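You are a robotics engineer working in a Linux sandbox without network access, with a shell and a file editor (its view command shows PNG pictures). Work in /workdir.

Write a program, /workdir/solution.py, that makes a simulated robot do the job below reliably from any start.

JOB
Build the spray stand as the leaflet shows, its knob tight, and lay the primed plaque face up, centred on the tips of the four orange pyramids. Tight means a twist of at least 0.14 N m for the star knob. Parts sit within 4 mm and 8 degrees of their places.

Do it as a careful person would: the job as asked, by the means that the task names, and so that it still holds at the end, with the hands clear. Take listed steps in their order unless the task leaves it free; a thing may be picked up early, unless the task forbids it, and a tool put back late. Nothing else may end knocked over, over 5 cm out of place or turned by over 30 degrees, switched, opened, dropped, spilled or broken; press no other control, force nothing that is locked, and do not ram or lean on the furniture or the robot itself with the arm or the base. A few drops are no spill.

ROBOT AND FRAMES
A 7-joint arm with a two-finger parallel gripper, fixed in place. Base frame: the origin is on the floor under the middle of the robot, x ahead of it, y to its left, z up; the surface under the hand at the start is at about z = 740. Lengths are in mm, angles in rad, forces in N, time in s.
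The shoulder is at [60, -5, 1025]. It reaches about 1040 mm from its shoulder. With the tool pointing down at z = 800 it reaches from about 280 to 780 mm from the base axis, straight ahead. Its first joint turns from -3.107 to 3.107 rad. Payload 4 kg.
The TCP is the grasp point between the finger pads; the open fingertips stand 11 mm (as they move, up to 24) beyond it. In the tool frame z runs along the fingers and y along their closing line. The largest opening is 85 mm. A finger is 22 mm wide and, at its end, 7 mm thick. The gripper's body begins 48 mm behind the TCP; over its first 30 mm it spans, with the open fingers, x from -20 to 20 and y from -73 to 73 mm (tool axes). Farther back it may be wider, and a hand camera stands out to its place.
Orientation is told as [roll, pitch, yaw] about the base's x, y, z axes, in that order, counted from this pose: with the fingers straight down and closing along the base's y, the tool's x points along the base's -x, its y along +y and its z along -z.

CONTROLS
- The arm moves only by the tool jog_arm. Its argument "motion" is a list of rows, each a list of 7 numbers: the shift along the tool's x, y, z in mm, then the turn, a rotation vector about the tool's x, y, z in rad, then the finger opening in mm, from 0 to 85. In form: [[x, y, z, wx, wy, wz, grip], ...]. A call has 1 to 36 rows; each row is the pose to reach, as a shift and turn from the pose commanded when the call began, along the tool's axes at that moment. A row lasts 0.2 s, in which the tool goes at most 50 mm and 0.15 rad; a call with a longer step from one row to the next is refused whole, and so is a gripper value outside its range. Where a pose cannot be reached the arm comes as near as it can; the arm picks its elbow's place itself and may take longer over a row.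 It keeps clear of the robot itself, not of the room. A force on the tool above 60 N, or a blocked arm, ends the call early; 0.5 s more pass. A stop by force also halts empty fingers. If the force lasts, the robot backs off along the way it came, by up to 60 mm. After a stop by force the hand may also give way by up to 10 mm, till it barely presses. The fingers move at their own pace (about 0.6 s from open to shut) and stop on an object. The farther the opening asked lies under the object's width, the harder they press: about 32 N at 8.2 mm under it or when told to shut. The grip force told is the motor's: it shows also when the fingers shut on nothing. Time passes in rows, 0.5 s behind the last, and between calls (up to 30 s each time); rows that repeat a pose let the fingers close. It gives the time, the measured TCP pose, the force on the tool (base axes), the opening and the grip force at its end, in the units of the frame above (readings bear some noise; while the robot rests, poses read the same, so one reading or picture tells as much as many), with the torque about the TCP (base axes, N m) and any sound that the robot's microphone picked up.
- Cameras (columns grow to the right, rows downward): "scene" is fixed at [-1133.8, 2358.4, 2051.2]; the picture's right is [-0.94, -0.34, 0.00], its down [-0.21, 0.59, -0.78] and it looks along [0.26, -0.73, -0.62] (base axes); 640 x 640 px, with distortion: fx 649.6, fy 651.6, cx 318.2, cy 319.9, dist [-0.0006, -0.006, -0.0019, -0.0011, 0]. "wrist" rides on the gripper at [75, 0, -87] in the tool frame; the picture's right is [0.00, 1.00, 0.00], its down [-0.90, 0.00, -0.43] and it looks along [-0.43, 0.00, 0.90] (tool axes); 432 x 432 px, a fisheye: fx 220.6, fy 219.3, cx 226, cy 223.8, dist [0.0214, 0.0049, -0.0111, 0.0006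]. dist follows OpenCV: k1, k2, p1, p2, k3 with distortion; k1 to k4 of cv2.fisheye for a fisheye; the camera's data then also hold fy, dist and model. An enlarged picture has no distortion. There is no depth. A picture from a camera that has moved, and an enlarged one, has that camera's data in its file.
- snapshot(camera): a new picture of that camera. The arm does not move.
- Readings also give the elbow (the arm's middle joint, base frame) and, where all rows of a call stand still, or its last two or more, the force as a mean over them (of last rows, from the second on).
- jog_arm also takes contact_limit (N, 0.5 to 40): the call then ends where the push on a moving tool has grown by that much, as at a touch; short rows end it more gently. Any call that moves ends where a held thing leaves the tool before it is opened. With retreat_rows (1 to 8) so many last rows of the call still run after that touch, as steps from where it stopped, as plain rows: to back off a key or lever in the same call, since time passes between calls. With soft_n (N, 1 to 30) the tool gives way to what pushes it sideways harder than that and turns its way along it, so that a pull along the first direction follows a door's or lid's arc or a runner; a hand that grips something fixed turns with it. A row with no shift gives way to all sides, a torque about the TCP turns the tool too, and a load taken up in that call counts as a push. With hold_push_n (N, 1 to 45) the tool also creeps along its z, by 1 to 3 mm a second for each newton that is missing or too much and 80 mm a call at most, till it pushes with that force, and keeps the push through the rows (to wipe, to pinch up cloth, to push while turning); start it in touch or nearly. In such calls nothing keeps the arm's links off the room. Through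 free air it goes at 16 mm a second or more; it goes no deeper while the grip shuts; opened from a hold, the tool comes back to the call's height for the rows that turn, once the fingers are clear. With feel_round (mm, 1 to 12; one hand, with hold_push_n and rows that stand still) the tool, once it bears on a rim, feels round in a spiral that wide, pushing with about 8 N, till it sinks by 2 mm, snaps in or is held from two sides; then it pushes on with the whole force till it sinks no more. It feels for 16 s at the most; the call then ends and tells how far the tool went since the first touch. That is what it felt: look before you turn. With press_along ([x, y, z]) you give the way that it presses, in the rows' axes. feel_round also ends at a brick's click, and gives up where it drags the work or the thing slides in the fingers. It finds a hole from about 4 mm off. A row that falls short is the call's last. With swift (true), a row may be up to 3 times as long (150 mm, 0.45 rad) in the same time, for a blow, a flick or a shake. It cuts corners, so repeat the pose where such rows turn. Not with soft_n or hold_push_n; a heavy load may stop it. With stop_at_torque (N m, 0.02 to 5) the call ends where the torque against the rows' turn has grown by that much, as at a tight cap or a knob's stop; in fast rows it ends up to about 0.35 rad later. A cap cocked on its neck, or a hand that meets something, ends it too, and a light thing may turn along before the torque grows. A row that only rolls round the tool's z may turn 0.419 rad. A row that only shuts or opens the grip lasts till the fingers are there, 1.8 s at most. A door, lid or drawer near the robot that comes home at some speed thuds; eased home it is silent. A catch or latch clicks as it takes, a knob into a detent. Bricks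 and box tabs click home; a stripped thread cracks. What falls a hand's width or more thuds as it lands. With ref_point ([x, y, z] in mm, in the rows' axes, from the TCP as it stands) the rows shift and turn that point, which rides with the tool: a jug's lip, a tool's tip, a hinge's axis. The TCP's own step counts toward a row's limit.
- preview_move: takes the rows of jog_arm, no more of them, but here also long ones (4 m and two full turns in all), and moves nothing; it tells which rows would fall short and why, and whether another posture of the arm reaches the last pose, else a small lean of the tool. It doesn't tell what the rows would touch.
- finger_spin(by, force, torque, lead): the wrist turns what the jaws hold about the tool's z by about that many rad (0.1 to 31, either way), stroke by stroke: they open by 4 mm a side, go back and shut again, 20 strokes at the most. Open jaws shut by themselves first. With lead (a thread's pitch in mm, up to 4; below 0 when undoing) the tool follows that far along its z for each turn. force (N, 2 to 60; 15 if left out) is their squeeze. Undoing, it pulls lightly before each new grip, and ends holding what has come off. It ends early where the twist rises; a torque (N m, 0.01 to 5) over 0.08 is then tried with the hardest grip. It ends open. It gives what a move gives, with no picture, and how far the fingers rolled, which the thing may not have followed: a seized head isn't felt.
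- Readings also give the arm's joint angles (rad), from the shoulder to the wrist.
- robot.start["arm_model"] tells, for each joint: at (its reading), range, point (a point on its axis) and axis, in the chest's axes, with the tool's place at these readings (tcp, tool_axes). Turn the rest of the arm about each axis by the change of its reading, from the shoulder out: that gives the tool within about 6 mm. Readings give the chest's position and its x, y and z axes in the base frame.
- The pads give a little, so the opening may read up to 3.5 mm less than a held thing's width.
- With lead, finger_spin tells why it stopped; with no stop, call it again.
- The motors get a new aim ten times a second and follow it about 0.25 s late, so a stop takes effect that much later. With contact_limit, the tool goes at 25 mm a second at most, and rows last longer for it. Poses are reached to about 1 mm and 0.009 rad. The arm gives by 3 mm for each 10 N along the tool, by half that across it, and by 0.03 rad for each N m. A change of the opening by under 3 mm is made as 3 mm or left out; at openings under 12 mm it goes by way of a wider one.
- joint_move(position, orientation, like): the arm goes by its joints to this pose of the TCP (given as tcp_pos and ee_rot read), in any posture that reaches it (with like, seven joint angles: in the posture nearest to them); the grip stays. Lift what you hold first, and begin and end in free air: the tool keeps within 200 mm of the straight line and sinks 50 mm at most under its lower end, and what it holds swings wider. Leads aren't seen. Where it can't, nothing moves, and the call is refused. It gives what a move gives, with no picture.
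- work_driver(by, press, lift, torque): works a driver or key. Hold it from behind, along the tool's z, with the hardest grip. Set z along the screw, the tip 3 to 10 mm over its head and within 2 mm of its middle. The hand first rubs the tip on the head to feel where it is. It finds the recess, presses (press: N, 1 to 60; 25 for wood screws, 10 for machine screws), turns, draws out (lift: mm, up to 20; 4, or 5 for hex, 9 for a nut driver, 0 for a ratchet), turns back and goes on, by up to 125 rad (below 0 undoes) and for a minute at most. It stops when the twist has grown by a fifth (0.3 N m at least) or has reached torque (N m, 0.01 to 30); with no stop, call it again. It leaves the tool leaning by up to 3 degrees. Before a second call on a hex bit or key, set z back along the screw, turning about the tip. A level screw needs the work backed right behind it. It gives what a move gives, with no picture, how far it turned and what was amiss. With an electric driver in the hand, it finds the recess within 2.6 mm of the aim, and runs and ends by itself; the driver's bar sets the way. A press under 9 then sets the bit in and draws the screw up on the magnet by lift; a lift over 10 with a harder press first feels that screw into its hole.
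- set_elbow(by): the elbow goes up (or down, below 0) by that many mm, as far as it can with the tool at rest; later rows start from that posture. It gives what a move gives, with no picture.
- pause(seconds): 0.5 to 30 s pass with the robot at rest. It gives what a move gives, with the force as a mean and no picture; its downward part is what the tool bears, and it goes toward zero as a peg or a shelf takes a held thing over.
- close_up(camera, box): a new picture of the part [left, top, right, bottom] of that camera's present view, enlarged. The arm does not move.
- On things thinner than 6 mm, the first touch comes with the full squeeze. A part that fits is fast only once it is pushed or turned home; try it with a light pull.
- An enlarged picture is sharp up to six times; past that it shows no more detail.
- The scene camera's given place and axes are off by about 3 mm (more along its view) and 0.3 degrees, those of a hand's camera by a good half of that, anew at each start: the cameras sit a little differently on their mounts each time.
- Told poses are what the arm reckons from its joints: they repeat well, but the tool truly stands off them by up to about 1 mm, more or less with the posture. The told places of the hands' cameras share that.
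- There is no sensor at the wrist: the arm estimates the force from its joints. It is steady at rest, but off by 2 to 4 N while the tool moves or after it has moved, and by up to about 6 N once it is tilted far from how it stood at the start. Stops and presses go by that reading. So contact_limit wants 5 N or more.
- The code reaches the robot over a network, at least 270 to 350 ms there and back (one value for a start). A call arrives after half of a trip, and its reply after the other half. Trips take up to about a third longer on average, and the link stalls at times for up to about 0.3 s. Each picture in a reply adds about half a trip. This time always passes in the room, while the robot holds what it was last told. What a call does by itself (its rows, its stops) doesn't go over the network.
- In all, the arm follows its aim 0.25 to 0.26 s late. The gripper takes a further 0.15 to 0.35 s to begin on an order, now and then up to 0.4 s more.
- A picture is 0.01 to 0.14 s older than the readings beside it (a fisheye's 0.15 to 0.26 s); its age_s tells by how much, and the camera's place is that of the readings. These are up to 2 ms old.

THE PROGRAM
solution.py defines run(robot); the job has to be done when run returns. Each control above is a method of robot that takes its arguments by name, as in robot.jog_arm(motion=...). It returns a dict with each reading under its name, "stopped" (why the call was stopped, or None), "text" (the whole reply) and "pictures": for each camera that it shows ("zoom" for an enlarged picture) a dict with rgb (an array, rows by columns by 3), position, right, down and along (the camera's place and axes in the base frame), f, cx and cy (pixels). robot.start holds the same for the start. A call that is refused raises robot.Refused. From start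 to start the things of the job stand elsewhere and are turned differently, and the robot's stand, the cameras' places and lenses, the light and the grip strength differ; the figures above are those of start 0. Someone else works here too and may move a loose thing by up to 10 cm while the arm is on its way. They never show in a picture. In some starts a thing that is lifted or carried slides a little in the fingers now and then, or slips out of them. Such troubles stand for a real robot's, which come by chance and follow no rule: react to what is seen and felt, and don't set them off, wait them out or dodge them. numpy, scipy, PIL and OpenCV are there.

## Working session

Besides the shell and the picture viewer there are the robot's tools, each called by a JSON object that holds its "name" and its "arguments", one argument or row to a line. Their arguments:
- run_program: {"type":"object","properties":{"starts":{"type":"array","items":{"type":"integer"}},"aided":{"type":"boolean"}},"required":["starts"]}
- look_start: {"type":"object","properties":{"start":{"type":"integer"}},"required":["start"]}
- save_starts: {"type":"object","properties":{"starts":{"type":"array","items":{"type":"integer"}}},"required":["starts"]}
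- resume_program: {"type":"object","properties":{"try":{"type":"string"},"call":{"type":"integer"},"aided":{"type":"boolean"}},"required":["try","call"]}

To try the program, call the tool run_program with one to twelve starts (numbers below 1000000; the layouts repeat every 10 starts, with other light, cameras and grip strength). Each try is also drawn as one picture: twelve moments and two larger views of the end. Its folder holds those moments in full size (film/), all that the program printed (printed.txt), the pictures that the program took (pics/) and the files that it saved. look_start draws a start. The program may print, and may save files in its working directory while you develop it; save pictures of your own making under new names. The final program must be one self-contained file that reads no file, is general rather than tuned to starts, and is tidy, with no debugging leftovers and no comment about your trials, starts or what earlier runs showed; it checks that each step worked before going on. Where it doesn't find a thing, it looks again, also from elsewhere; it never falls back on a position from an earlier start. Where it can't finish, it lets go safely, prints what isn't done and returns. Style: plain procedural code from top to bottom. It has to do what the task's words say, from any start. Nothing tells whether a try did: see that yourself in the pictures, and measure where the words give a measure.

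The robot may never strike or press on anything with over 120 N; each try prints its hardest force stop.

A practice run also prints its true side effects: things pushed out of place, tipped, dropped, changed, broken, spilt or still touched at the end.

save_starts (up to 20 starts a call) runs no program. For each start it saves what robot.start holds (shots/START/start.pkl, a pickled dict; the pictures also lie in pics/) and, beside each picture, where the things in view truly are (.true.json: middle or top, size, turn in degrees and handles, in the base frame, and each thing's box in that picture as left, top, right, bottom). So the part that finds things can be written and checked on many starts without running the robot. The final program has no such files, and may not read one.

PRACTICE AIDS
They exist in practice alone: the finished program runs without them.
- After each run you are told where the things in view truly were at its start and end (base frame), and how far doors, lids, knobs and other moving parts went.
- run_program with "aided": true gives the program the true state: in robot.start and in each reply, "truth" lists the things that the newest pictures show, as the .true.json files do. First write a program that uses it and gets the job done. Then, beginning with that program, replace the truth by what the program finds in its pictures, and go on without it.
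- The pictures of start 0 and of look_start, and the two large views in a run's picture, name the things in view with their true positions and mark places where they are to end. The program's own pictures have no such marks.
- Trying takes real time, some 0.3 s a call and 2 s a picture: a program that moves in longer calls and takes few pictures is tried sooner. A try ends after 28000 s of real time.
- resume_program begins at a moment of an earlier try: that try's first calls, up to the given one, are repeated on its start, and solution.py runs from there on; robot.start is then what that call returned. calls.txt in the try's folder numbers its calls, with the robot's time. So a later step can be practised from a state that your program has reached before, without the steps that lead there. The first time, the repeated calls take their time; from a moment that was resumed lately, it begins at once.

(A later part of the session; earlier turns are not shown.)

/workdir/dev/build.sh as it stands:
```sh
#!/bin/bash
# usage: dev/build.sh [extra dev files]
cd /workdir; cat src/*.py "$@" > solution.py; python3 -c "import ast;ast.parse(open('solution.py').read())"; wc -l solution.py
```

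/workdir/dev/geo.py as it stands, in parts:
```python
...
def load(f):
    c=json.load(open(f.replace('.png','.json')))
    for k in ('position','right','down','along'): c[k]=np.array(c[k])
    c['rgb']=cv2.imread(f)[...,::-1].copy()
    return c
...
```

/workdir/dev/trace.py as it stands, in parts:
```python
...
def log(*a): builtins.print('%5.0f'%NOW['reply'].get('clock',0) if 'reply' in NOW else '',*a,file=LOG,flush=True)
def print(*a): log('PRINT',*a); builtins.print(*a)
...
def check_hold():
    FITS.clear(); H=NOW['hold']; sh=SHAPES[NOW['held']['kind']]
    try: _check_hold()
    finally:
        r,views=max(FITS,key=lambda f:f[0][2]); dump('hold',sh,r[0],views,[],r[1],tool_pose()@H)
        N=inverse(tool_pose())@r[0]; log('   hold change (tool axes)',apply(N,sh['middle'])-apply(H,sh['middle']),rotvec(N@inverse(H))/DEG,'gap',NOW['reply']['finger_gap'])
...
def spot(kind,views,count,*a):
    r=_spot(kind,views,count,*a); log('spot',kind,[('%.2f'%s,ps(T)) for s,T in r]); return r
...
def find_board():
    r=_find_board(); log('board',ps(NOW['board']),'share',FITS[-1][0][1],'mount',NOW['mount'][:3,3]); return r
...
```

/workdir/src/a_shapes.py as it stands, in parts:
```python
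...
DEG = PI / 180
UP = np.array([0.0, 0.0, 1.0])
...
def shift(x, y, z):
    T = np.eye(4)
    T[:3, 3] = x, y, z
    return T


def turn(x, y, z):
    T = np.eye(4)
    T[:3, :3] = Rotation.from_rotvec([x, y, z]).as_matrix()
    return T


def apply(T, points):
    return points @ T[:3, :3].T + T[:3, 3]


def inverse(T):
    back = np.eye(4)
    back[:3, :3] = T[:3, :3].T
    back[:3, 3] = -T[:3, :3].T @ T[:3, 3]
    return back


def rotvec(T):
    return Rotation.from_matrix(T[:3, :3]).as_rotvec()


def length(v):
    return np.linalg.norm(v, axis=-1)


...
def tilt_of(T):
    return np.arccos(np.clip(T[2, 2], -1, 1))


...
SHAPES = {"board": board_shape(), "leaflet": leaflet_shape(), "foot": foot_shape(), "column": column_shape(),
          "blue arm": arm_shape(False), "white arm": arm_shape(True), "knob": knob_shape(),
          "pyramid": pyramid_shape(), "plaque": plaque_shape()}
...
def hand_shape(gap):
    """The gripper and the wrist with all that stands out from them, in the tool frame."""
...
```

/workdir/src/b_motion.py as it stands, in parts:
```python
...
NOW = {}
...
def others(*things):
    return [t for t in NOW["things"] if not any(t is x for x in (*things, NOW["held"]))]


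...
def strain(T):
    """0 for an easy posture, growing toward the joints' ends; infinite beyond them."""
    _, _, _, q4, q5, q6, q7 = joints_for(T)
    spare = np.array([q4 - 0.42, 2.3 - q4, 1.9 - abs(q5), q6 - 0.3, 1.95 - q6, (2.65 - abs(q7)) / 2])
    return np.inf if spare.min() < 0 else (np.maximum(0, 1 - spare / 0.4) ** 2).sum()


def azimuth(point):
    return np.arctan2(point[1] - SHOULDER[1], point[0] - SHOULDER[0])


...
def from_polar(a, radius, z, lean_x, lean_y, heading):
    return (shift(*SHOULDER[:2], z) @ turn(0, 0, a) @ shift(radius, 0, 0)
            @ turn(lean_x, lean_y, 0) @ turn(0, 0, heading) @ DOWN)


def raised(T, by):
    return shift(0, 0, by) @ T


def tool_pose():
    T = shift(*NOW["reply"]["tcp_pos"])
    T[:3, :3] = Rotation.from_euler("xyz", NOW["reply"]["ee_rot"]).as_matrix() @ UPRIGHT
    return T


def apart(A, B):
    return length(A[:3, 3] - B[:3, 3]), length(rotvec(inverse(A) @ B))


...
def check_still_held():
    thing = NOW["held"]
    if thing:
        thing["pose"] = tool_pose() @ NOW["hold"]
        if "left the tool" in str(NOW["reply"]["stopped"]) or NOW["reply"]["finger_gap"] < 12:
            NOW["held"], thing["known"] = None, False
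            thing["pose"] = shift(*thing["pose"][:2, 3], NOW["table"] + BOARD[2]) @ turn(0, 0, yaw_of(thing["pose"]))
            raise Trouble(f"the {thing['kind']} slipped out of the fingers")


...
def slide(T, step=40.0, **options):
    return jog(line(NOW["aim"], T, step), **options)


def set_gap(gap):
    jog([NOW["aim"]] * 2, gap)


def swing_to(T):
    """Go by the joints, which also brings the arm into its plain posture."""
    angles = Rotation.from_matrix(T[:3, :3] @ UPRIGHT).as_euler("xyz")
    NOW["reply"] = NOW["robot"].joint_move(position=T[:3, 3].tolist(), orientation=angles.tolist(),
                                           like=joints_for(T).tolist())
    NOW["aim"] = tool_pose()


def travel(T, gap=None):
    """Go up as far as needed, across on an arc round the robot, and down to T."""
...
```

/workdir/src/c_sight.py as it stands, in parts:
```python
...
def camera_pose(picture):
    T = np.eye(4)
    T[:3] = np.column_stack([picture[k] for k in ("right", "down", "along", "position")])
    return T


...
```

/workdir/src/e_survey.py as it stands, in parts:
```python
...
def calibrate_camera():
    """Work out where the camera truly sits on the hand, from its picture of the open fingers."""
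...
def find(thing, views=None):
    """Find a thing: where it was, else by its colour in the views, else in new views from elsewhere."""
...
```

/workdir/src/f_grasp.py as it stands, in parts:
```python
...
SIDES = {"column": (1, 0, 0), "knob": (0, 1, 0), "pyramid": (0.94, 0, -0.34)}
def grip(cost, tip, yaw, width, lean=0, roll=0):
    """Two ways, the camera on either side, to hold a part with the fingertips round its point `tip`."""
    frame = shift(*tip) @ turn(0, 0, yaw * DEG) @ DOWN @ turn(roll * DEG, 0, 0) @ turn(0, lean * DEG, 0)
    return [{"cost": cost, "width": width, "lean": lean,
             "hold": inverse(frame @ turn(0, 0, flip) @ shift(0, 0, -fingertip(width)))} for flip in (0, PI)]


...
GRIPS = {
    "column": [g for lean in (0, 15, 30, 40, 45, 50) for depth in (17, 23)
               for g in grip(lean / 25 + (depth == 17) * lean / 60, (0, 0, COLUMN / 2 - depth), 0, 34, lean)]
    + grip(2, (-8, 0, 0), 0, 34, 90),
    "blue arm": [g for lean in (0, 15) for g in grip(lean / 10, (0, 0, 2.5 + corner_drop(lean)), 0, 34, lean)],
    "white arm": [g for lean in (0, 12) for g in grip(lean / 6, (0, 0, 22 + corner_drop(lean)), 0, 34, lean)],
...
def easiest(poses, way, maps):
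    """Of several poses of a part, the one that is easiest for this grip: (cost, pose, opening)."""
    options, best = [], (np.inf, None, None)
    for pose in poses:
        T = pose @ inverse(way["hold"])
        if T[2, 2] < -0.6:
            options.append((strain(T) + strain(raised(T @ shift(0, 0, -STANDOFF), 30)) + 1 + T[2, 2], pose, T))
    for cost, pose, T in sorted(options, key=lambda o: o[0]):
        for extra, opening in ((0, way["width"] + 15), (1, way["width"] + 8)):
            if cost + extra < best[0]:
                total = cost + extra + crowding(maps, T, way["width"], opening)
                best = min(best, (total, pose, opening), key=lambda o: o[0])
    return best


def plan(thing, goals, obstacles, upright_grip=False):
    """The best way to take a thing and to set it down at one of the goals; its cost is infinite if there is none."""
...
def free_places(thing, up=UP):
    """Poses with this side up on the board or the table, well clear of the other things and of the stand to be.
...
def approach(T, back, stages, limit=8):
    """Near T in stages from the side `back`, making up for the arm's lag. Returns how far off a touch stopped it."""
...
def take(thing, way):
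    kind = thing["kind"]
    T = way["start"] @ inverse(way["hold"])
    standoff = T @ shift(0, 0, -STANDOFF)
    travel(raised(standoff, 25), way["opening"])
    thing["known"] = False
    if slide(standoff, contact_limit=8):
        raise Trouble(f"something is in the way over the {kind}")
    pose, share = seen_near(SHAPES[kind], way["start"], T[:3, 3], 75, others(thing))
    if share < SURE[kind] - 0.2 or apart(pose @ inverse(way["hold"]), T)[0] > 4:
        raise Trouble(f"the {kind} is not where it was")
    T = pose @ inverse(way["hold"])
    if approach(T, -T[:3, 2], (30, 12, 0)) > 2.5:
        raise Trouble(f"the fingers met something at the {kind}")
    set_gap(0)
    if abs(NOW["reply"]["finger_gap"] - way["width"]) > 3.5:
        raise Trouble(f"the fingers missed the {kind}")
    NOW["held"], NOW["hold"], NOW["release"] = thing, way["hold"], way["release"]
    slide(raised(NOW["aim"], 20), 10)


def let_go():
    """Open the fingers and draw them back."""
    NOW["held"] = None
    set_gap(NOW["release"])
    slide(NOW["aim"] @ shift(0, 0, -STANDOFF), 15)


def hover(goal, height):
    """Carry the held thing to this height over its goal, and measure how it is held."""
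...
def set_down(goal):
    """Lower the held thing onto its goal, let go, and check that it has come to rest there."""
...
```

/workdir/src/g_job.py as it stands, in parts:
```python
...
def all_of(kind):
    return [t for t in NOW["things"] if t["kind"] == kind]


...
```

```bash
cd /workdir && grep -n "pyramid" runs/017_start32/log.txt | head -12 | cut -c1-150; cat > dev/x_common.py <<'E'


def x_begin(robot):
    NOW.update(robot=robot, reply=robot.start, gap=85, held=None, things=[], fixtures=[], table=740.0,
               lens=robot.start["pictures"]["wrist"])
    NOW["aim"] = tool_pose()
    NOW["mount"] = inverse(tool_pose()) @ camera_pose(NOW["lens"])
    swing_to(from_polar(azimuth(NOW["aim"][:3, 3]), 480, NOW["table"] + 320, 0, 0, 0))
    calibrate_camera()
    views = find_board()
    for kind in ("foot", "plaque", "blue arm", "white arm", "column", "knob", *["pyramid"] * 4):
        NOW["things"].append({"kind": kind, "pose": spot(kind, views, 1)[0][1], "known": True})
    NOW["stand"] = NOW["things"][:1]
    foot = NOW["stand"][0]
    foot["pose"] = min((foot["pose"] @ twin for twin in SHAPES["foot"]["twins"]), key=lambda T: apart(T, NOW["board"])[1])
E
cat > dev/x_grip.py <<'E'


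def run(robot):
    x_begin(robot)
    thing = min(all_of("pyramid"), key=lambda t: length(t["pose"][:2, 3] - [408, -301]))
    find(thing)
    trials = [(dz, dy, lean, roll) for roll in (-32.5,) for dz in (1.5, -1.5, -3) for dy, lean in ((0, 0), (1.5, 0), (-1.5, 0), (0, 15), (0, -15))]
    trials += [(dz, 0, 0, roll) for roll in (-20, -26, -38) for dz in (-1, -3)]
    for dz, dy, lean, roll in trials:
        if tilt_of(thing["pose"]) > 0.2: break
        thing["pose"][2, 3] = 740
        base = np.array([0.9, 0, 18.9]) + (roll + 32.5) / 12.5 * np.array([1.1, 0, -2.7])
        tip = base + [-dz * np.tan(-roll * DEG), dy, dz]
        ways = grip(0, tip, 90, 30, lean, roll)
        opts = [(strain(thing["pose"] @ tw @ inverse(w["hold"])), k, j) for k, w in enumerate(ways) for j, tw in enumerate(SHAPES["pyramid"]["twins"])]
        _, k, j = min(opts)
        start = thing["pose"] @ SHAPES["pyramid"]["twins"][j]
        way = dict(ways[k], start=start, opening=42, release=42)
        out = "TRIAL dz %.1f dy %.1f lean %d roll %.0f low %.1f:" % (dz, dy, lean, roll, apply(inverse(way["hold"]), hand_shape(42)["skin"])[:, 2].min())
        try:
            take(thing, way)
            out += " gap %.1f" % NOW["reply"]["finger_gap"]
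            H = NOW["hold"]; check_hold(); N = NOW["hold"]
            out += " d %s rot %s" % (apply(N, SHAPES["pyramid"]["middle"]) - apply(H, SHAPES["pyramid"]["middle"]), rotvec(N @ inverse(H)) / DEG)
            approach(start @ inverse(NOW["hold"]), UP, (5, -4), 12)
            out += " pressed F %.1f gap %.1f" % (NOW["reply"]["wrist_force"][2], NOW["reply"]["finger_gap"])
            slide(raised(NOW["aim"], 3))
            let_go()
            thing["pose"] = start
        except Trouble as e:
            out += " TROUBLE %s gap %.1f" % (e, NOW["reply"]["finger_gap"])
            NOW["held"] = None; NOW["aim"] = tool_pose(); set_gap(45); slide(NOW["aim"] @ shift(0, 0, -45))
        log(out)
        find(thing)
E
dev/build.sh dev/x_common.py dev/x_grip.py dev/trace.py
```

```text
10:   22 spot pyramid [('0.76', '[772.0 -236.0 753.2 | yaw 0.0 tilt 0.0]')]
11:   22 spot pyramid [('0.75', '[760.0 -40.0 753.2 | yaw 0.0 tilt 0.0]')]
12:   22 spot pyramid [('0.71', '[556.0 4.0 753.2 | yaw 0.0 tilt 0.0]')]
13:   22 spot pyramid [('0.67', '[420.0 -300.0 753.2 | yaw 0.0 tilt 0.0]')]
16:   51 v003_locate_pyramid share 0.87 [414.4 -298.5 740.0 | yaw 174.4 tilt 0.0] d [ -5.64   1.54 -13.28] rot [  0.    -0.   174.44] n 2
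18:   70 v005_locate_pyramid share 0.88 [773.9 -263.8 752.2 | yaw 117.2 tilt 19.9] d [  8.72 -28.55  -2.22] rot [ 21.61  10.04 115.85] n 2
20:   86 v007_locate_pyramid share 0.90 [761.1 -37.4 755.4 | yaw -41.4 tilt 0.0] d [1.15 2.65 2.2 ] rot [  0.     0.   -41.44] n 2
21:   92 v008_locate_pyramid share 0.90 [556.8 5.4 755.0 | yaw 120.0 tilt 0.0] d [0.79 1.41 1.77] rot [  0.    -0.   119.98] n 2
42:  160 plan pyramid [773.9 -263.8 752.2 | yaw 117.2 tilt 19.9] cost 3.18 lean 0 w 30 38 45 q [ 0.58 -0.1   1.14  1.94] [ 1.12  0.49  1.31 -0.78] goa
43:  160 plan pyramid [761.1 -37.4 755.4 | yaw -41.4 tilt 0.0] cost 0.39 lean 0 w 30 45 45 q [1.37 0.82 0.59 0.06] [ 1.25  0.32  1.36 -1.1 ] goal [407
44:  160 plan pyramid [556.8 5.4 755.0 | yaw 120.0 tilt 0.0] cost 0.31 lean 0 w 30 45 45 q [ 1.21  0.4   1.36 -0.96] [ 1.25  0.32  1.36 -1.1 ] goal [4
45:  160 plan pyramid [414.4 -298.5 740.0 | yaw 174.4 tilt 0.0] cost 0.31 lean 0 w 30 45 45 q [ 1.63 -0.62  0.99  0.88] [ 1.36 -0.63  1.07  0.67] goal
1522 solution.py
```

{"name": "run_program", "arguments": {
  "starts": [32]
}}

```text
start 32: the program ran to its end; ended at 668 s after 385 calls; force stops 0; side effects: none; picture: runs/018_start32/film.png
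truly, at the start (base frame, mm): square column middle [472.0, -624.0, 757.0], turned 9.0 degrees; blue cross arm middle [627.0, 105.0, 765.0], turned 0.0 degrees; white cross arm middle [627.0, 220.0, 771.0], turned 0.0 degrees; orange pyramid middle [552.0, 8.0, 778.0], turned 120.0 degrees; orange pyramid middle [408.0, -301.0, 763.0], turned 175.0 degrees; orange pyramid middle [773.0, -232.0, 776.0], turned 127.0 degrees; orange pyramid middle [757.0, -42.0, 778.0], turned -161.0 degrees; primed plaque middle [672.0, -460.0, 784.0], turned -90.0 degrees; star knob middle [424.0, -417.0, 749.0], turned -27.0 degrees; stand foot middle [627.0, -150.0, 807.0], turned -90.0 degrees; spray kit board middle [627.0, -150.0, 757.0], turned -90.0 degrees
truly, at the end (base frame, mm): square column middle [472.0, -624.0, 757.0], turned 9.0 degrees; blue cross arm middle [627.0, 105.0, 765.0], turned 0.0 degrees; white cross arm middle [627.0, 220.0, 771.0], turned 0.0 degrees; orange pyramid middle [552.0, 8.0, 778.0], turned 120.0 degrees; orange pyramid middle [403.0, -307.0, 764.0], turned -179.0 degrees; orange pyramid middle [773.0, -232.0, 776.0], turned 127.0 degrees; orange pyramid middle [757.0, -42.0, 778.0], turned -161.0 degrees; primed plaque middle [672.0, -460.0, 784.0], turned -90.0 degrees; star knob middle [424.0, -417.0, 749.0], turned -27.0 degrees; stand foot middle [627.0, -150.0, 807.0], turned -90.0 degrees; spray kit board middle [627.0, -150.0, 757.0], turned -90.0 degrees
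```

```bash
cd /workdir/runs; grep "TRIAL\|PRINT" $(ls | tail -1)/log.txt | cut -c1-190
```

```text
   58 TRIAL dz 1.5 dy 0.0 lean 0 roll -32 low 6.1: TROUBLE the pyramid slipped out of the fingers gap 9.5
   84 TRIAL dz 1.5 dy 1.5 lean 0 roll -32 low 6.1: TROUBLE the pyramid slipped out of the fingers gap 11.2
  114 TRIAL dz 1.5 dy -1.5 lean 0 roll -32 low 6.1: gap 28.6 d [ 0.32 -0.53  0.09] rot [ 0.05  1.24 -1.47] pressed F 9.9 gap 28.6
  143 TRIAL dz 1.5 dy 0.0 lean 15 roll -32 low 4.1: gap 28.9 d [-0.54 -0.93  0.12] rot [ 1.56  1.97 -2.93] pressed F 10.9 gap 28.9
  174 TRIAL dz 1.5 dy 0.0 lean -15 roll -32 low 4.1: gap 28.9 d [ 1.21 -0.29  0.21] rot [ 0.85 -2.74  1.52] pressed F 11.1 gap 28.9
  204 TRIAL dz -1.5 dy 0.0 lean 0 roll -32 low 3.1: gap 29.6 d [-0.5  -0.28 -0.13] rot [ 0.41 -0.64  0.32] pressed F 9.5 gap 29.6
  235 TRIAL dz -1.5 dy 1.5 lean 0 roll -32 low 3.1: gap 29.6 d [ 0.55 -0.43 -1.06] rot [0.63 0.05 0.91] pressed F 9.3 gap 29.6
  268 TRIAL dz -1.5 dy -1.5 lean 0 roll -32 low 3.1: gap 29.6 d [ 1.23 -0.29  0.26] rot [-0.2   3.33 -2.82] pressed F 9.5 gap 29.6
  297 TRIAL dz -1.5 dy 0.0 lean 15 roll -32 low 1.1: gap 29.6 d [ 0.04 -0.44  0.38] rot [ 1.15  1.89 -2.88] pressed F 7.3 gap 29.6
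  328 TRIAL dz -1.5 dy 0.0 lean -15 roll -32 low 1.1: gap 29.6 d [-0.36 -0.12  0.04] rot [ 0.73 -2.85  2.16] pressed F 6.3 gap 29.6
  359 TRIAL dz -3.0 dy 0.0 lean 0 roll -32 low 1.6: gap 29.6 d [-0.55 -0.21  0.54] rot [ 0.39 -0.45  0.84] pressed F 9.0 gap 29.6
  388 TRIAL dz -3.0 dy 1.5 lean 0 roll -32 low 1.6: gap 29.6 d [ 0.63 -0.23 -0.51] rot [-0.18 -1.24  1.1 ] pressed F 10.0 gap 29.6
  419 TRIAL dz -3.0 dy -1.5 lean 0 roll -32 low 1.6: gap 29.6 d [-0.11 -0.48 -0.03] rot [ 0.63  1.39 -2.53] pressed F 8.9 gap 29.6
  449 TRIAL dz -3.0 dy 0.0 lean 15 roll -32 low -0.4: gap 29.9 d [-0.77 -0.21  0.24] rot [ 0.72  1.97 -1.87] pressed F 9.0 gap 29.9
  479 TRIAL dz -3.0 dy 0.0 lean -15 roll -32 low -0.4: gap 29.9 d [ 0.45 -0.01  0.11] rot [ 0.25 -1.71  1.57] pressed F 7.3 gap 29.9
  510 TRIAL dz -1.0 dy 0.0 lean 0 roll -20 low 6.9: gap 30.9 d [-0.27 -0.22  0.22] rot [-0.21  0.13  0.27] pressed F 9.0 gap 30.9
  539 TRIAL dz -3.0 dy 0.0 lean 0 roll -20 low 4.9: gap 31.3 d [ 0.61 -0.57  0.25] rot [-0.06  0.57 -1.06] pressed F 7.6 gap 31.3
  569 TRIAL dz -1.0 dy 0.0 lean 0 roll -26 low 5.5: gap 29.9 d [-0.84 -0.31 -0.6 ] rot [-0.5  -0.4   0.91] pressed F 9.5 gap 29.9
  599 TRIAL dz -3.0 dy 0.0 lean 0 roll -26 low 3.5: gap 30.3 d [-0.16 -0.46  0.23] rot [-0.02  0.17  0.12] pressed F 9.4 gap 30.3
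  630 TRIAL dz -1.0 dy 0.0 lean 0 roll -38 low 1.8: gap 29.6 d [-0.66 -0.02 -2.41] rot [-1.36 -0.29  0.86] pressed F 11.9 gap 29.6
  660 TRIAL dz -3.0 dy 0.0 lean 0 roll -38 low -0.2: gap 29.6 d [-0.87  0.02 -2.1 ] rot [-1.21 -0.52  1.23] pressed F 11.2 gap 29.6
```

```bash
cd /workdir && python3 - <<'E'
import re
p='src/b_motion.py'; s=open(p).read()
s=s.replace('NOW["reply"]["finger_gap"] < 12:','NOW["reply"]["finger_gap"] < 0.6 * NOW["width"]:'); open(p,'w').write(s)
p='src/f_grasp.py'; s=open(p).read()
s=s.replace('''    NOW["held"], NOW["hold"], NOW["release"] = thing, way["hold"], way["release"]''','''    NOW.update(held=thing, hold=way["hold"], width=way["width"], release=way["release"])''')
s=s.replace('if T[2, 2] < -0.6:','if T[2, 2] < -0.5:')
open(p,'w').write(s)
E
cat > dev/x_leg.py <<'E'


def leg_grip(lam, pw, pb, width=14.5, cost=0):
    w, b = np.array([-np.cos(lam * DEG), np.sin(lam * DEG)]), np.array([np.sin(lam * DEG), np.cos(lam * DEG)])
    x, z = pw * w + pb * b
    return grip(cost, (x, -(0.11 * (x - 18.5) - 0.1 * (z - 11.5)), z), -6.3, width, -lam, -5.8)


def topple(thing):
    way = plan(thing, free_places(thing), others(thing))
    take(thing, way)
    place = way["goal"]
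    for yaw in np.arange(12) * 30 * DEG:
        goal = shift(*place[:3, 3]) @ turn(0, 0, yaw) @ turn(0, 72 * DEG, 0)
        goal = raised(goal, place[2, 3] + 2 - apply(goal, SHAPES["pyramid"]["corners"])[:, 2].min())
        if strain(goal @ inverse(NOW["hold"])) < 0.5:
            break
    travel(raised(goal @ inverse(NOW["hold"]), 20))
    approach(goal @ inverse(NOW["hold"]), UP, (0,), 6)
    let_go()
    thing["pose"] = goal
    find(thing)


def x_try(thing, name, ways, up):
    keep, GRIPS["pyramid"] = GRIPS["pyramid"], ways
    way = plan(thing, free_places(thing, up), others(thing))
    GRIPS["pyramid"] = keep
    out = "TRIAL %s:" % name
    if way["cost"] == np.inf:
        log(out, "no plan"); return
    try:
        take(thing, way)
        out += " gap %.1f" % NOW["reply"]["finger_gap"]
        H = NOW["hold"]; hover(way["goal"], 30); N = NOW["hold"]
        out += " d %s rot %s gap %.1f" % (apply(N, SHAPES["pyramid"]["middle"]) - apply(H, SHAPES["pyramid"]["middle"]), rotvec(N @ inverse(H)) / DEG, NOW["reply"]["finger_gap"])
        set_down(way["goal"])
    except Trouble as e:
        out += " TROUBLE %s gap %.1f" % (e, NOW["reply"]["finger_gap"])
        NOW["held"] = None; NOW["aim"] = tool_pose(); set_gap(35); slide(NOW["aim"] @ shift(0, 0, -45))
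    find(thing)
    log(out, "-> tilt %.0f" % (tilt_of(thing["pose"]) / DEG))


def run(robot):
    x_begin(robot)
    GRIPS["pyramid"] = grip(0, (2.2, 0, 16.4), 90, 30, 0, -30)
    thing = min(all_of("pyramid"), key=lambda t: length(t["pose"][:2, 3] - [408, -301]))
    find(thing)
    side, nearly = SIDES["pyramid"], (np.sin(22 * DEG), 0, np.cos(22 * DEG))
    trials = [("110 12 13.5", leg_grip(110, 12, 13.5), side), ("110 12 16", leg_grip(110, 12, 16), side), ("110 12 11", leg_grip(110, 12, 11), side),
              ("90 5 18.5", leg_grip(90, 5, 18.5), side), ("90 0.5 13", leg_grip(90, 0.5, 13), side), ("130 16 7", leg_grip(130, 16, 7), side),
              ("65 -8.4 15", leg_grip(65, -8.4, 15), side), ("65 -6.5 15", leg_grip(65, -6.5, 15), side), ("65 -10.3 15", leg_grip(65, -10.3, 15), side),
              ("65 -8.4 15 up", leg_grip(65, -8.4, 15), nearly), ("110 12 13.5", leg_grip(110, 12, 13.5), side), ("65 -8.4 15 up", leg_grip(65, -8.4, 15), nearly)]
    for name, ways, up in trials:
        if tilt_of(thing["pose"]) < 0.5:
            topple(thing)
        x_try(thing, name, ways, np.array(up))
E
dev/build.sh dev/x_common.py dev/x_leg.py dev/trace.py
```

```text
1546 solution.py
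```

{"name": "run_program", "arguments": {
  "starts": [32]
}}

```text
start 32: the program ran to its end; ended at 592 s after 297 calls; force stops 0; side effects: none; picture: runs/019_start32/film.png
truly, at the start (base frame, mm): square column middle [472.0, -624.0, 757.0], turned 9.0 degrees; blue cross arm middle [627.0, 105.0, 765.0], turned 0.0 degrees; white cross arm middle [627.0, 220.0, 771.0], turned 0.0 degrees; orange pyramid middle [552.0, 8.0, 778.0], turned 120.0 degrees; orange pyramid middle [408.0, -301.0, 763.0], turned 175.0 degrees; orange pyramid middle [773.0, -232.0, 776.0], turned 127.0 degrees; orange pyramid middle [757.0, -42.0, 778.0], turned -161.0 degrees; primed plaque middle [672.0, -460.0, 784.0], turned -90.0 degrees; star knob middle [424.0, -417.0, 749.0], turned -27.0 degrees; stand foot middle [627.0, -150.0, 807.0], turned -90.0 degrees; spray kit board middle [627.0, -150.0, 757.0], turned -90.0 degrees
truly, at the end (base frame, mm): square column middle [472.0, -624.0, 757.0], turned 9.0 degrees; blue cross arm middle [627.0, 105.0, 765.0], turned 0.0 degrees; white cross arm middle [627.0, 220.0, 771.0], turned 0.0 degrees; orange pyramid middle [552.0, 8.0, 778.0], turned 120.0 degrees; orange pyramid middle [385.0, -484.0, 763.0], turned 100.0 degrees; orange pyramid middle [773.0, -232.0, 776.0], turned 127.0 degrees; orange pyramid middle [757.0, -42.0, 778.0], turned -161.0 degrees; primed plaque middle [672.0, -460.0, 784.0], turned -90.0 degrees; star knob middle [424.0, -417.0, 749.0], turned -27.0 degrees
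```

```bash
cd /workdir/runs; grep "TRIAL\|PRINT\|locate" $(ls | tail -1)/log.txt | cut -c1-150
```

```text
   35 v001_locate_pyramid share 0.90 [414.3 -298.7 740.0 | yaw 174.5 tilt 0.0] d [ -5.72   1.34 -13.33] rot [ -0.   -0.  174.5] n 2
   68 v003_locate_pyramid share 0.41 [352.1 -460.3 774.8 | yaw -179.8 tilt 135.9] d [-27.44   0.62 -21.92] rot [-81.34 -10.06 124.09] n 2
   91 v004_locate_pyramid share 0.75 [310.0 -434.8 756.9 | yaw -149.6 tilt 108.8] d [-16.65  -3.19 -22.89] rot [-132.18  -19.47  -92.36] n 2
  136 v007_locate_pyramid share 0.70 [347.4 -429.7 760.7 | yaw 43.1 tilt 111.2] d [ 15.43  12.75 -34.39] rot [  10.35 -140.79 -111.43] n 2
  136 TRIAL 110 12 13.5: gap 12.9 TROUBLE the pyramid doesn't sit in the fingers as it should gap 12.9 -> tilt 111
  174 v010_locate_pyramid share 0.72 [365.1 -486.1 759.0 | yaw 165.7 tilt 113.5] d [ 13.58 -19.06 -36.68] rot [ 92.63 -45.84 -42.84] n 2
  174 TRIAL 110 12 16: gap 11.9 TROUBLE the pyramid doesn't sit in the fingers as it should gap 11.9 -> tilt 113
  209 v012_locate_pyramid share 0.80 [398.3 -472.4 761.4 | yaw 2.7 tilt 113.9] d [ 13.76 -28.48 -22.06] rot [  14.64 -113.55  -16.09] n 2
  209 TRIAL 110 12 11: gap 12.9 TROUBLE the pyramid slipped out of the fingers gap 0.0 -> tilt 114
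  253 v016_locate_pyramid share 0.82 [361.4 -450.8 760.1 | yaw 45.5 tilt 113.8] d [ -2.46 -12.63  -5.34] rot [-4.49 -7.84  0.7 ] n 2
  253 TRIAL 90 5 18.5: gap 12.9 d [-9.43  0.49 12.84] rot [-0.23  3.17  0.8 ] gap 12.9 -> tilt 114
  284 v019_locate_pyramid share 0.79 [365.3 -440.2 760.2 | yaw 43.4 tilt 113.4] d [ 0.9  -1.3  -5.13] rot [-5.34 -7.76 -2.25] n 2
  284 TRIAL 90 0.5 13: gap 12.9 d [-0.19 -0.73 -0.13] rot [ 1.62 -0.48 -0.58] gap 12.9 -> tilt 113
  304 v021_locate_pyramid share 0.83 [364.5 -440.4 759.7 | yaw 42.2 tilt 113.8] d [-0.78 -0.09 -0.64] rot [ 0.84  0.15 -0.01] n 2
  304 TRIAL 130 16 7: TROUBLE the pyramid is not where it was gap 29.2 -> tilt 114
  348 v024_locate_pyramid share 0.81 [367.7 -439.2 760.1 | yaw 41.0 tilt 114.5] d [ 3.31 -0.   -5.58] rot [-3.55 -7.84 -2.56] n 2
  348 TRIAL 65 -8.4 15: gap 12.9 d [ 0.03 -0.79 -0.51] rot [ 2.27  0.19 -0.51] gap 12.9 -> tilt 115
  379 v027_locate_pyramid share 0.82 [364.7 -437.8 760.5 | yaw 42.8 tilt 113.9] d [ 0.53  0.97 -5.04] rot [-4.16 -7.57 -1.26] n 2
  379 TRIAL 65 -6.5 15: gap 12.9 d [-0.73  0.14 -0.36] rot [ 0.81  0.05 -0.21] gap 12.9 -> tilt 114
  410 v030_locate_pyramid share 0.83 [364.8 -438.2 760.2 | yaw 43.3 tilt 114.0] d [ 0.6   0.59 -5.37] rot [-4.32 -7.88 -1.29] n 2
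  410 TRIAL 65 -10.3 15: gap 12.9 d [-0.46 -0.68  0.66] rot [ 1.26 -0.3  -1.  ] gap 12.9 -> tilt 114
  447 v033_locate_pyramid share 0.90 [393.2 -487.4 739.3 | yaw -21.1 tilt 0.0] d [ 3.99  1.64 -8.86] rot [ 26.82   3.03 123.16] n 2
  447 TRIAL 65 -8.4 15 up: gap 12.9 d [-1.03 -0.15  0.18] rot [ 0.86 -0.02 -0.66] gap 12.9 -> tilt 0
  486 v035_locate_pyramid share 0.32 [376.6 -443.6 779.8 | yaw 5.8 tilt 132.1] d [ -3.67  13.49 -16.01] rot [-55.53 145.45  -1.12] n 2
  510 v036_locate_pyramid share 0.72 [335.8 -426.0 758.2 | yaw -148.3 tilt 110.1] d [-14.66  -3.39 -21.99] rot [-134.04  -11.01  -90.36] n 2
  554 v039_locate_pyramid share 0.80 [364.8 -438.3 759.9 | yaw 43.1 tilt 113.6] d [ 0.59  0.4  -5.53] rot [-4.24 -7.34 -0.95] n 2
  554 TRIAL 110 12 13.5: gap 12.9 d [-0.32 -1.25 -0.33] rot [ 1.46 -1.69 -0.35] gap 12.9 -> tilt 114
  591 v042_locate_pyramid share 0.86 [388.7 -488.8 740.5 | yaw -20.3 tilt 0.0] d [-0.5   0.29 -7.69] rot [ 26.87   3.21 123.88] n 2
  591 TRIAL 65 -8.4 15 up: gap 12.9 d [-0.3  -0.45 -0.17] rot [ 1.3  -0.49 -0.93] gap 12.9 -> tilt 0
```

```bash
cd /workdir/runs/019_start32 && grep "_hold_\|_near_" log.txt | cut -c1-130 | head -14; cat ../../dev/mont.py; python3 -c "
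import pickle,numpy as np
for n in ('v027','v030','v039','v021'):
    import glob
    d=pickle.load(open(glob.glob(n+'*.pkl')[0],'rb')); print(d['T'][2].round(3))"
```

```text
   42 v002_near_pyramid share 0.88 [414.2 -298.7 740.0 | yaw 54.6 tilt 0.0] d [-0.06 -0.07 -0.  ] rot [ 0.   -0.    0.06] n 1
  102 v005_near_pyramid share 0.62 [310.1 -434.6 756.9 | yaw -149.4 tilt 108.8] d [0.08 0.26 0.  ] rot [-0.    0.    0.17] n 1
  127 v006_hold_pyramid share 0.41 [359.6 -440.7 779.3 | yaw 33.4 tilt 89.6] d [-6.04 -2.26 -8.41] rot [-10.07  17.32   1.99] n 1
  145 v008_near_pyramid share 0.71 [348.5 -429.2 760.7 | yaw 162.0 tilt 111.2] d [ 0.88  0.13 -0.  ] rot [ 0.    0.   -1.09] n 1
  165 v009_hold_pyramid share 0.25 [374.5 -432.0 786.8 | yaw 29.5 tilt 136.1] d [ 13.16  10.06 -15.26] rot [ 12.97 -22.44  -3.85] 
  183 v011_near_pyramid share 0.64 [365.7 -486.0 759.0 | yaw -72.0 tilt 113.5] d [-0.09  0.01  0.  ] rot [0.   0.   2.35] n 1
  225 v013_near_pyramid share 0.79 [397.5 -473.1 761.4 | yaw 2.3 tilt 113.9] d [-0.76 -0.53 -0.  ] rot [-0.   -0.   -0.34] n 1
  237 v014_hold_pyramid share 0.48 [375.9 -431.1 784.6 | yaw 31.5 tilt 107.8] d [10.99  8.13 -9.01] rot [-0.4   2.12  0.06] n 1
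  239 v015_hold_pyramid share 0.47 [364.0 -439.5 793.9 | yaw 32.6 tilt 108.6] d [-0.44 -0.13  0.13] rot [-0.76  0.93 -0.3 ] n 1
  261 v017_near_pyramid share 0.81 [361.5 -450.5 760.1 | yaw 45.6 tilt 113.8] d [0.13 0.26 0.  ] rot [0.   0.   0.04] n 1
  271 v018_hold_pyramid share 0.78 [364.8 -440.0 794.1 | yaw 35.1 tilt 110.3] d [ 0.49 -0.59  0.08] rot [-1.27 -1.26 -0.06] n 1
  296 v020_near_pyramid share 0.00 [365.3 -440.2 760.2 | yaw 43.4 tilt 113.4] d [0. 0. 0.] rot [0. 0. 0.] n 1
  324 v022_near_pyramid share 0.78 [365.6 -440.2 759.7 | yaw 42.3 tilt 113.8] d [1.05 0.14 0.  ] rot [0.  0.  0.1] n 1
  334 v023_hold_pyramid share 0.68 [365.8 -440.0 794.7 | yaw 34.5 tilt 109.6] d [ 0.08 -0.91  0.23] rot [-1.9  -0.66 -1.19] n 1
import cv2,numpy as np,glob,sys,os
def mont(fs,out,cols=4,size=432,flip=False,label=True):
    ims=[]
    for f in fs:
        im=cv2.imread(f) if isinstance(f,str) else f
        if flip: im=im[::-1,::-1]
        h,w=im.shape[:2]; s=size/max(h,w)
        im=cv2.resize(im,None,fx=s,fy=s,interpolation=cv2.INTER_CUBIC if s>1 else cv2.INTER_AREA)
        c=np.zeros((size,size,3),np.uint8); c[:im.shape[0],:im.shape[1]]=im[:size,:size]
        if label and isinstance(f,str): cv2.putText(c,os.path.basename(f)[:-4],(3,14),0,0.5,(0,255,255),1)
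        ims.append(c)
    while len(ims)%cols: ims.append(np.zeros((size,size,3),np.uint8))
    cv2.imwrite(out,np.vstack([np.hstack(ims[i:i+cols]) for i in range(0,len(ims),cols)]))
if __name__=='__main__':
    mont(sys.argv[4:],sys.argv[1],int(sys.argv[2]),int(sys.argv[3]))
[ 9.05000e-01 -1.31000e-01 -4.05000e-01  7.60461e+02]
[ 9.0300e-01 -1.3700e-01 -4.0700e-01  7.6019e+02]
[ 9.07000e-01 -1.30000e-01 -4.01000e-01  7.59897e+02]
[ 9.05000e-01 -1.36000e-01 -4.03000e-01  7.59705e+02]
```

```bash
cd /workdir/runs/019_start32 && python3 ../../dev/mont.py /tmp/m.png 4 360 v005*.jpg v006*.jpg v008*.jpg v009*.jpg v014*.jpg v015*.jpg v020*.jpg v023*.jpg; python3 ../../dev/mont.py /tmp/m2.png 2 760 v004*.jpg v007*.jpg; python3 -c "
import cv2,numpy as np
a=cv2.imread('/tmp/m.png');b=cv2.imread('/tmp/m2.png')[:380,:1440];cv2.imwrite('/tmp/m.png',np.vstack([a,b]))"
```

```text
(no output)
```

View /tmp/m.png

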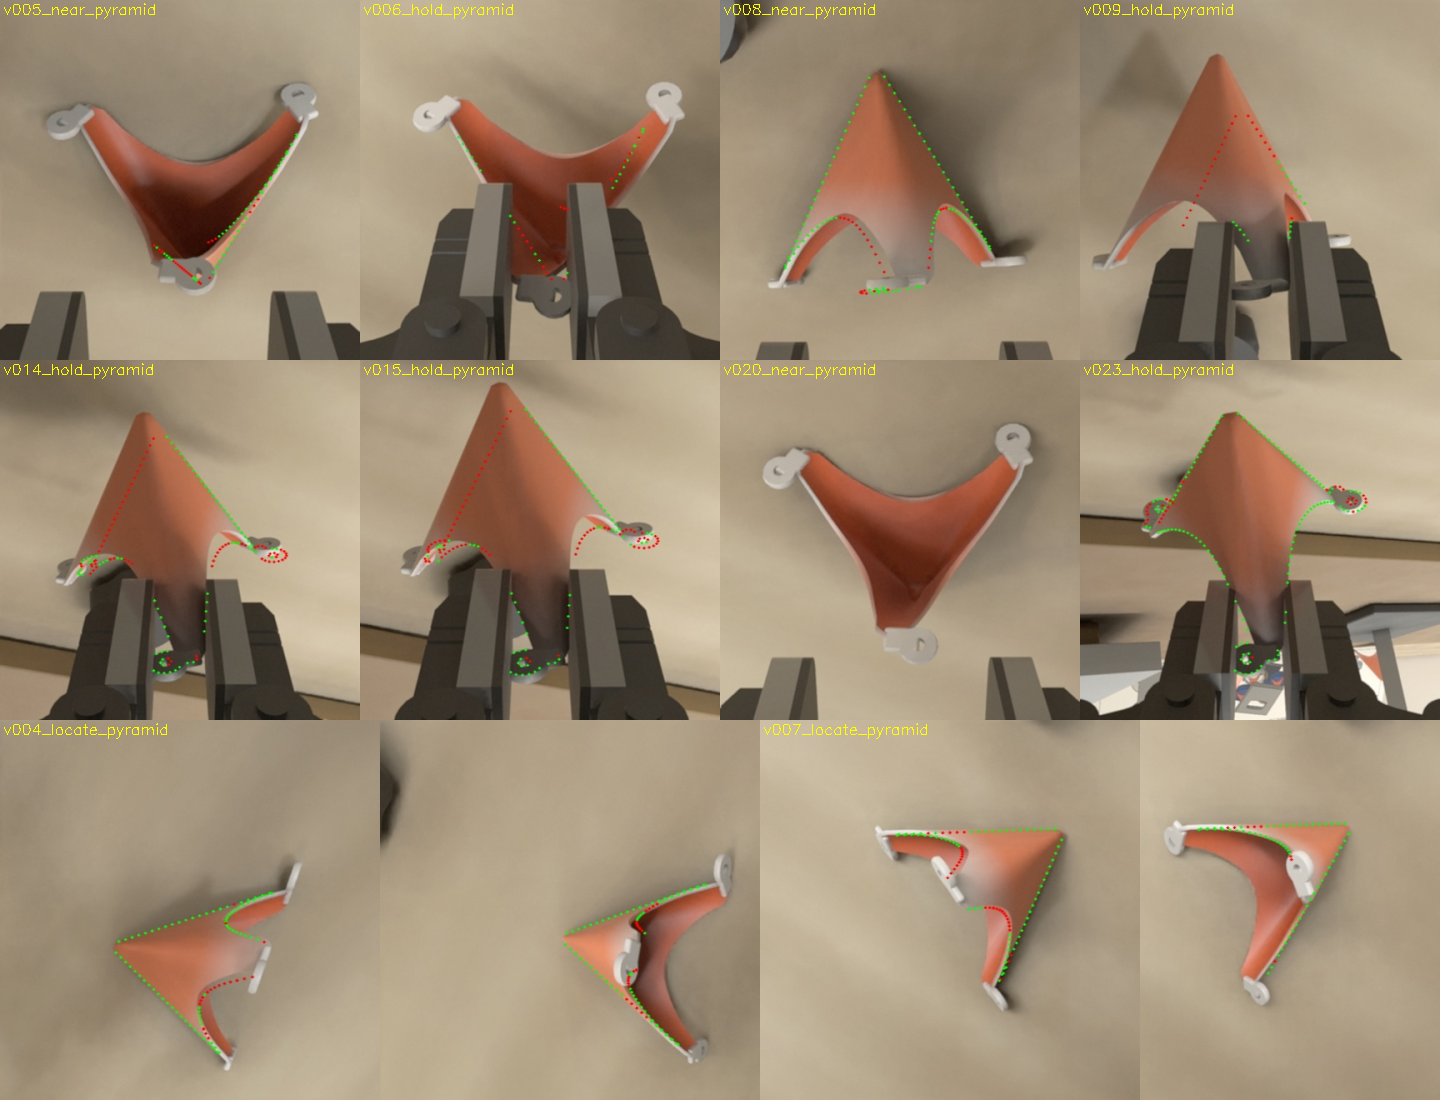

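```bash
cd /workdir && cat dev/t_fit.py | head -40; sed -n 1,200p dev/lib.py | grep -n "^def \|^import\|^from\|exec" 
```

```text
exec(open('/workdir/dev/lib.py').read())
D=calibrated(); rng=np.random.default_rng(0)
for kind in sys.argv[1:]:
    sh=SHAPES[kind]; out=[]; t0=time.time()
    for d in D:
        for c in d['close']:
            if c['kind']!=kind: continue
            T0=true_pose(c['truth'],kind)
            G=shift(*rng.normal(0,5,2),0)@T0@turn(0,0,rng.uniform(-.08,.08) if sh['radius']>60 else rng.uniform(0,6))
            T,q=locate(sh,G,c['views'],[],SURE[kind])
            dd,da=mismatch(sh,T,T0)
            c['T']=T
            out.append('%s:%.2f '%(d['name'][-2:],q)+('%.1f %.1f°'%(dd,da/DEG) if not c['truth']['tilt'] else 'tilt%d/%d'%(tilt_of(T)/DEG,c['truth']['tilt'])))
    print(kind,'%.1fs'%((time.time()-t0)/len(out)),' | '.join(out))
    # wrong kind / empty place
    out=[]
    for d in D[::3]:
        for c in d['close']:
            if c['kind']==kind or (SHAPES[c['kind']]['radius']>60)!=(sh['radius']>60): continue
            if len(out)<8 and rng.random()<.6: out.append('%s %.2f'%(c['kind'][:3],locate(sh,c['guess'],c['views'],[],SURE[kind])[1]))
    print('   wrong:',' | '.join(out))
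1:import sys,glob,pickle,time,os
3:from mont import mont
4:for f in sorted(glob.glob('/workdir/src/*.py')): exec(compile(open(f).read(),f,'exec'))
7:def dataset():
18:def overlay(view,shape,T,things=(),k=1,gamma=0.7):
25:def label(im,s): cv2.putText(im,s,(3,16),0,0.55,(0,0,0),3); cv2.putText(im,s,(3,16),0,0.55,(0,255,255),1); return im
26:def calibrated():
41:def true_pose(t,kind):
```

```bash
cd /workdir/runs && for s in 016_start1 017_start32 017_start33 017_start38 017_start39; do echo "== $s"; sed -n '/STEP lay_plaque/,$p' $s/log.txt | grep -v "END [cbwk]\|cpu\|PRINT\|STEP" | cut -c1-200 | sed 's/ q \[.*\] goal/ goal/' | awk 'NR==1||NR>5' ; done | grep -v "END pyr"| cut -c1-170; grep "END" 017_start39/log.txt
```

```text
== 016_start1
  703 plan plaque [671.6 -360.5 775.0 | yaw -90.0 tilt 0.0] cost 1.17 lean 15 w 33 48 48 goal [626.7 -51.0 877.0 | yaw -89.7 tilt 0.0] 0.1s
  716   jog 2 None {'contact_limit': 8} err [-0.7  0.  -0.8] F [-0.5, -0.4, -2.5] gap 48.5 None
  718   jog 2 0 {} err [-0.9  0.1 -0.3] F [0.2, -0.2, -1.8] gap 32.7 None
  726 v052_hold_plaque share 0.88 [625.8 -51.2 906.8 | yaw -89.7 tilt 0.8] d [-0.27 -0.27 -0.52] rot [-0.17  0.82 -0.08] n 2
  726    hold change (tool axes) [-0.4   0.27  0.43] [-0.18 -0.82  0.04] gap 32.7
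  729   jog 2 None {'contact_limit': 6} err [-0.7 -0.3  0.1] F [0.7, 0.3, -2.8] gap 32.7 None
  730   jog 1 None {'contact_limit': 6} err [-0.4 -0.3 -0. ] F [0.9, 1.1, -3.2] gap 32.7 None
  731   jog 1 None {'contact_limit': 6} err [-0.6 -0.4 -0. ] F [-0.4, 2.3, -2.7] gap 32.7 None
  733   jog 2 48 {} err [-0.6 -0.3 -0.1] F [-0.4, 2.3, -1.0] gap 47.9 None
  741 v053_locate_plaque share 0.85 [626.9 -51.3 876.8 | yaw -89.7 tilt 0.0] d [ 0.26 -0.32 -0.14] rot [-0.   -0.    0.01] n 4
  745 END foot [627.1 -50.5 755.7 | yaw -89.7 tilt 0.0]
  745 END plaque [626.9 -51.3 876.8 | yaw -89.7 tilt 0.0]
== 017_start32
  637 plan plaque [672.6 -459.2 774.9 | yaw -89.9 tilt 0.0] cost 1.32 lean 15 w 33 48 48 goal [627.5 -149.8 877.2 | yaw -90.0 tilt 0.0] 0.0s
  650   jog 2 None {'contact_limit': 8} err [ 0.6  0.7 -0.4] F [-0.3, -0.4, -0.2] gap 47.9 None
  652   jog 2 0 {} err [ 1.   0.7 -0.5] F [0.2, -0.5, -0.5] gap 32.6 None
  661 v046_hold_plaque share 0.82 [627.3 -149.9 907.7 | yaw -89.7 tilt 1.2] d [-0.47 -0.24 -0.43] rot [-0.13 -1.43 -0.01] n 2
  661    hold change (tool axes) [-0.56  0.24  0.3 ] [-0.14  1.43 -0.03] gap 32.6
  664   jog 2 None {'contact_limit': 6} err [0.2 0.2 0.1] F [0.8, -0.6, -3.3] gap 32.6 None
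  665   jog 1 None {'contact_limit': 6} err [-0.2 -0.2  0.5] F [0.8, -0.3, -2.6] gap 32.6 None
  666   jog 1 None {'contact_limit': 6} err [-0.  -0.   1.6] F [1.1, -0.3, 0.5] gap 32.6 None
  668   jog 2 48 {} err [-0.2  0.1  0.4] F [1.0, -1.3, -1.7] gap 48.3 None
  676 v047_locate_plaque share 0.91 [629.3 -149.3 876.9 | yaw -89.7 tilt 0.0] d [ 1.87  0.43 -0.29] rot [ 0.  -0.   0.3] n 4
  680 END foot [627.6 -149.4 755.1 | yaw -90.0 tilt 0.0]
  680 END plaque [629.3 -149.3 876.9 | yaw -89.7 tilt 0.0]
== 017_start33
  706 plan plaque [671.9 -359.0 774.7 | yaw -90.1 tilt 0.0] cost 1.17 lean 15 w 33 48 48 goal [627.0 -49.2 876.8 | yaw -90.0 tilt 0.0] 0.0s
  718   jog 2 None {'contact_limit': 8} err [-0.8  0.7  0. ] F [-1.4, 3.0, 2.9] gap 48.4 None
  720   jog 2 0 {} err [-1.1  0.4  0.2] F [0.3, 0.6, 1.7] gap 32.8 None
  728 v054_hold_plaque share 0.88 [627.7 -48.9 905.4 | yaw -90.1 tilt 1.1] d [ 0.39 -0.2  -0.68] rot [-0.09  1.04  0.09] n 2
  728    hold change (tool axes) [0.2  0.2  0.75] [-0.07 -1.04 -0.11] gap 32.8
  731   jog 2 None {'contact_limit': 6} err [-0.2  0.6 -0.2] F [-1.3, 1.3, 1.9] gap 32.8 None
  732   jog 2 None {'contact_limit': 6} err [ 0.1 -0.  -0.5] F [0.1, 0.0, 0.1] gap 32.8 None
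  733   jog 1 None {'contact_limit': 6} err [0.5 0.1 0.7] F [-0.6, 1.6, 0.6] gap 32.8 None
  735   jog 2 48 {} err [0.2 0.2 0.2] F [-1.8, 0.8, 1.1] gap 48.4 None
  742 v055_locate_plaque share 0.88 [627.4 -47.9 876.9 | yaw -90.2 tilt 0.0] d [0.38 1.25 0.14] rot [ 0.   -0.   -0.14] n 4
  746 END foot [626.3 -49.0 755.0 | yaw -90.0 tilt 0.3]
  746 END plaque [627.4 -47.9 876.9 | yaw -90.2 tilt 0.0]
== 017_start38
  706 plan plaque [185.1 -835.4 774.6 | yaw -135.0 tilt 0.0] cost 2.77 lean 30 w 33 48 48 goal [372.6 -584.7 877.1 | yaw -135.1 tilt 0.0] 0.0s
  718   jog 2 None {'contact_limit': 8} err [ 0.1  0.7 -0.8] F [-0.8, -2.3, 2.1] gap 48.5 None
  720   jog 2 0 {} err [-0.8  0.2  0.9] F [0.7, -0.4, 5.0] gap 32.9 None
  728 v054_hold_plaque share 0.83 [371.2 -583.5 906.5 | yaw -135.7 tilt 1.1] d [-1.42  1.58 -0.67] rot [ 0.6   0.63 -0.71] n 2
  728    hold change (tool axes) [-2.17 -0.11 -0.48] [-0.37 -0.87  0.6 ] gap 32.9
  731   jog 2 None {'contact_limit': 6} err [-0.1 -0.2 -0.5] F [0.4, -2.3, -0.8] gap 32.9 None
  732   jog 1 None {'contact_limit': 6} err [ 0.7  0.  -0.3] F [-0.8, -3.4, 1.2] gap 32.9 None
  733   jog 1 None {'contact_limit': 6} err [ 0.2 -0.6  0.3] F [0.7, -2.8, 1.1] gap 32.9 None
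  735   jog 2 48 {} err [ 0.3 -0.6  0.4] F [0.4, -2.7, 2.4] gap 48.5 None
  743 v055_locate_plaque share 0.88 [372.3 -584.7 877.2 | yaw -135.3 tilt 0.0] d [-0.21  0.07  0.04] rot [-0.    0.   -0.19] n 4
  747 END foot [372.8 -584.7 755.3 | yaw -135.1 tilt 0.0]
  747 END plaque [372.3 -584.7 877.2 | yaw -135.3 tilt 0.0]
== 017_start39
  737 plan plaque [255.2 -765.0 774.0 | yaw -135.1 tilt 0.0] cost 2.67 lean 15 w 33 48 48 goal [441.7 -515.5 876.8 | yaw -135.1 tilt 0.0] 0.0s
  750   jog 2 None {'contact_limit': 8} err [ 0.7 -0.7  0.3] F [-1.8, 0.9, 1.0] gap 48.4 None
  752   jog 2 0 {} err [ 0.5 -0.7  0.3] F [-1.5, 0.4, 0.8] gap 32.8 None
  760 v056_hold_plaque share 0.89 [441.2 -515.5 906.4 | yaw -135.2 tilt 0.6] d [-0.38  0.06 -0.62] rot [ 0.16  0.54 -0.21] n 2
  760    hold change (tool axes) [-0.46  0.23  0.52] [-0.32 -0.5   0.13] gap 32.8
  762   jog 2 None {'contact_limit': 6} err [-0.1  0.1  0.4] F [-1.5, 1.0, -2.4] gap 32.8 None
  764   jog 1 None {'contact_limit': 6} err [-0.8  0.4 -0.1] F [-1.1, 0.6, -1.7] gap 32.8 None
  764   jog 1 None {'contact_limit': 6} err [-0.7 -0.1  0.3] F [-1.4, 1.5, -2.8] gap 32.8 None
  766   jog 2 48 {} err [0.  0.1 0.4] F [-1.6, 2.2, -1.2] gap 48.0 None
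  774 v057_locate_plaque share 0.86 [443.2 -517.0 876.6 | yaw -134.6 tilt 0.0] d [ 1.47 -1.55 -0.19] rot [-0.    0.    0.57] n 4
  778 END foot [442.8 -514.8 754.8 | yaw -135.1 tilt 0.0]
  778 END plaque [443.2 -517.0 876.6 | yaw -134.6 tilt 0.0]
  778 END foot [442.8 -514.8 754.8 | yaw -135.1 tilt 0.0]
  778 END plaque [443.2 -517.0 876.6 | yaw -134.6 tilt 0.0]
  778 END blue arm [441.8 -515.0 814.4 | yaw -89.9 tilt 0.0]
  778 END white arm [442.7 -515.2 814.1 | yaw -0.1 tilt 0.0]
  778 END column [441.9 -513.7 789.5 | yaw 90.0 tilt 0.0]
  778 END knob [442.6 -514.4 846.9 | yaw 167.1 tilt 0.0]
  778 END pyramid [440.7 -594.5 829.9 | yaw -15.5 tilt 0.0]
  778 END pyramid [363.2 -515.6 829.9 | yaw -135.2 tilt 0.0]
  778 END pyramid [522.1 -516.0 829.4 | yaw -14.2 tilt 0.0]
  778 END pyramid [440.7 -435.8 829.9 | yaw -14.3 tilt 0.0]
```

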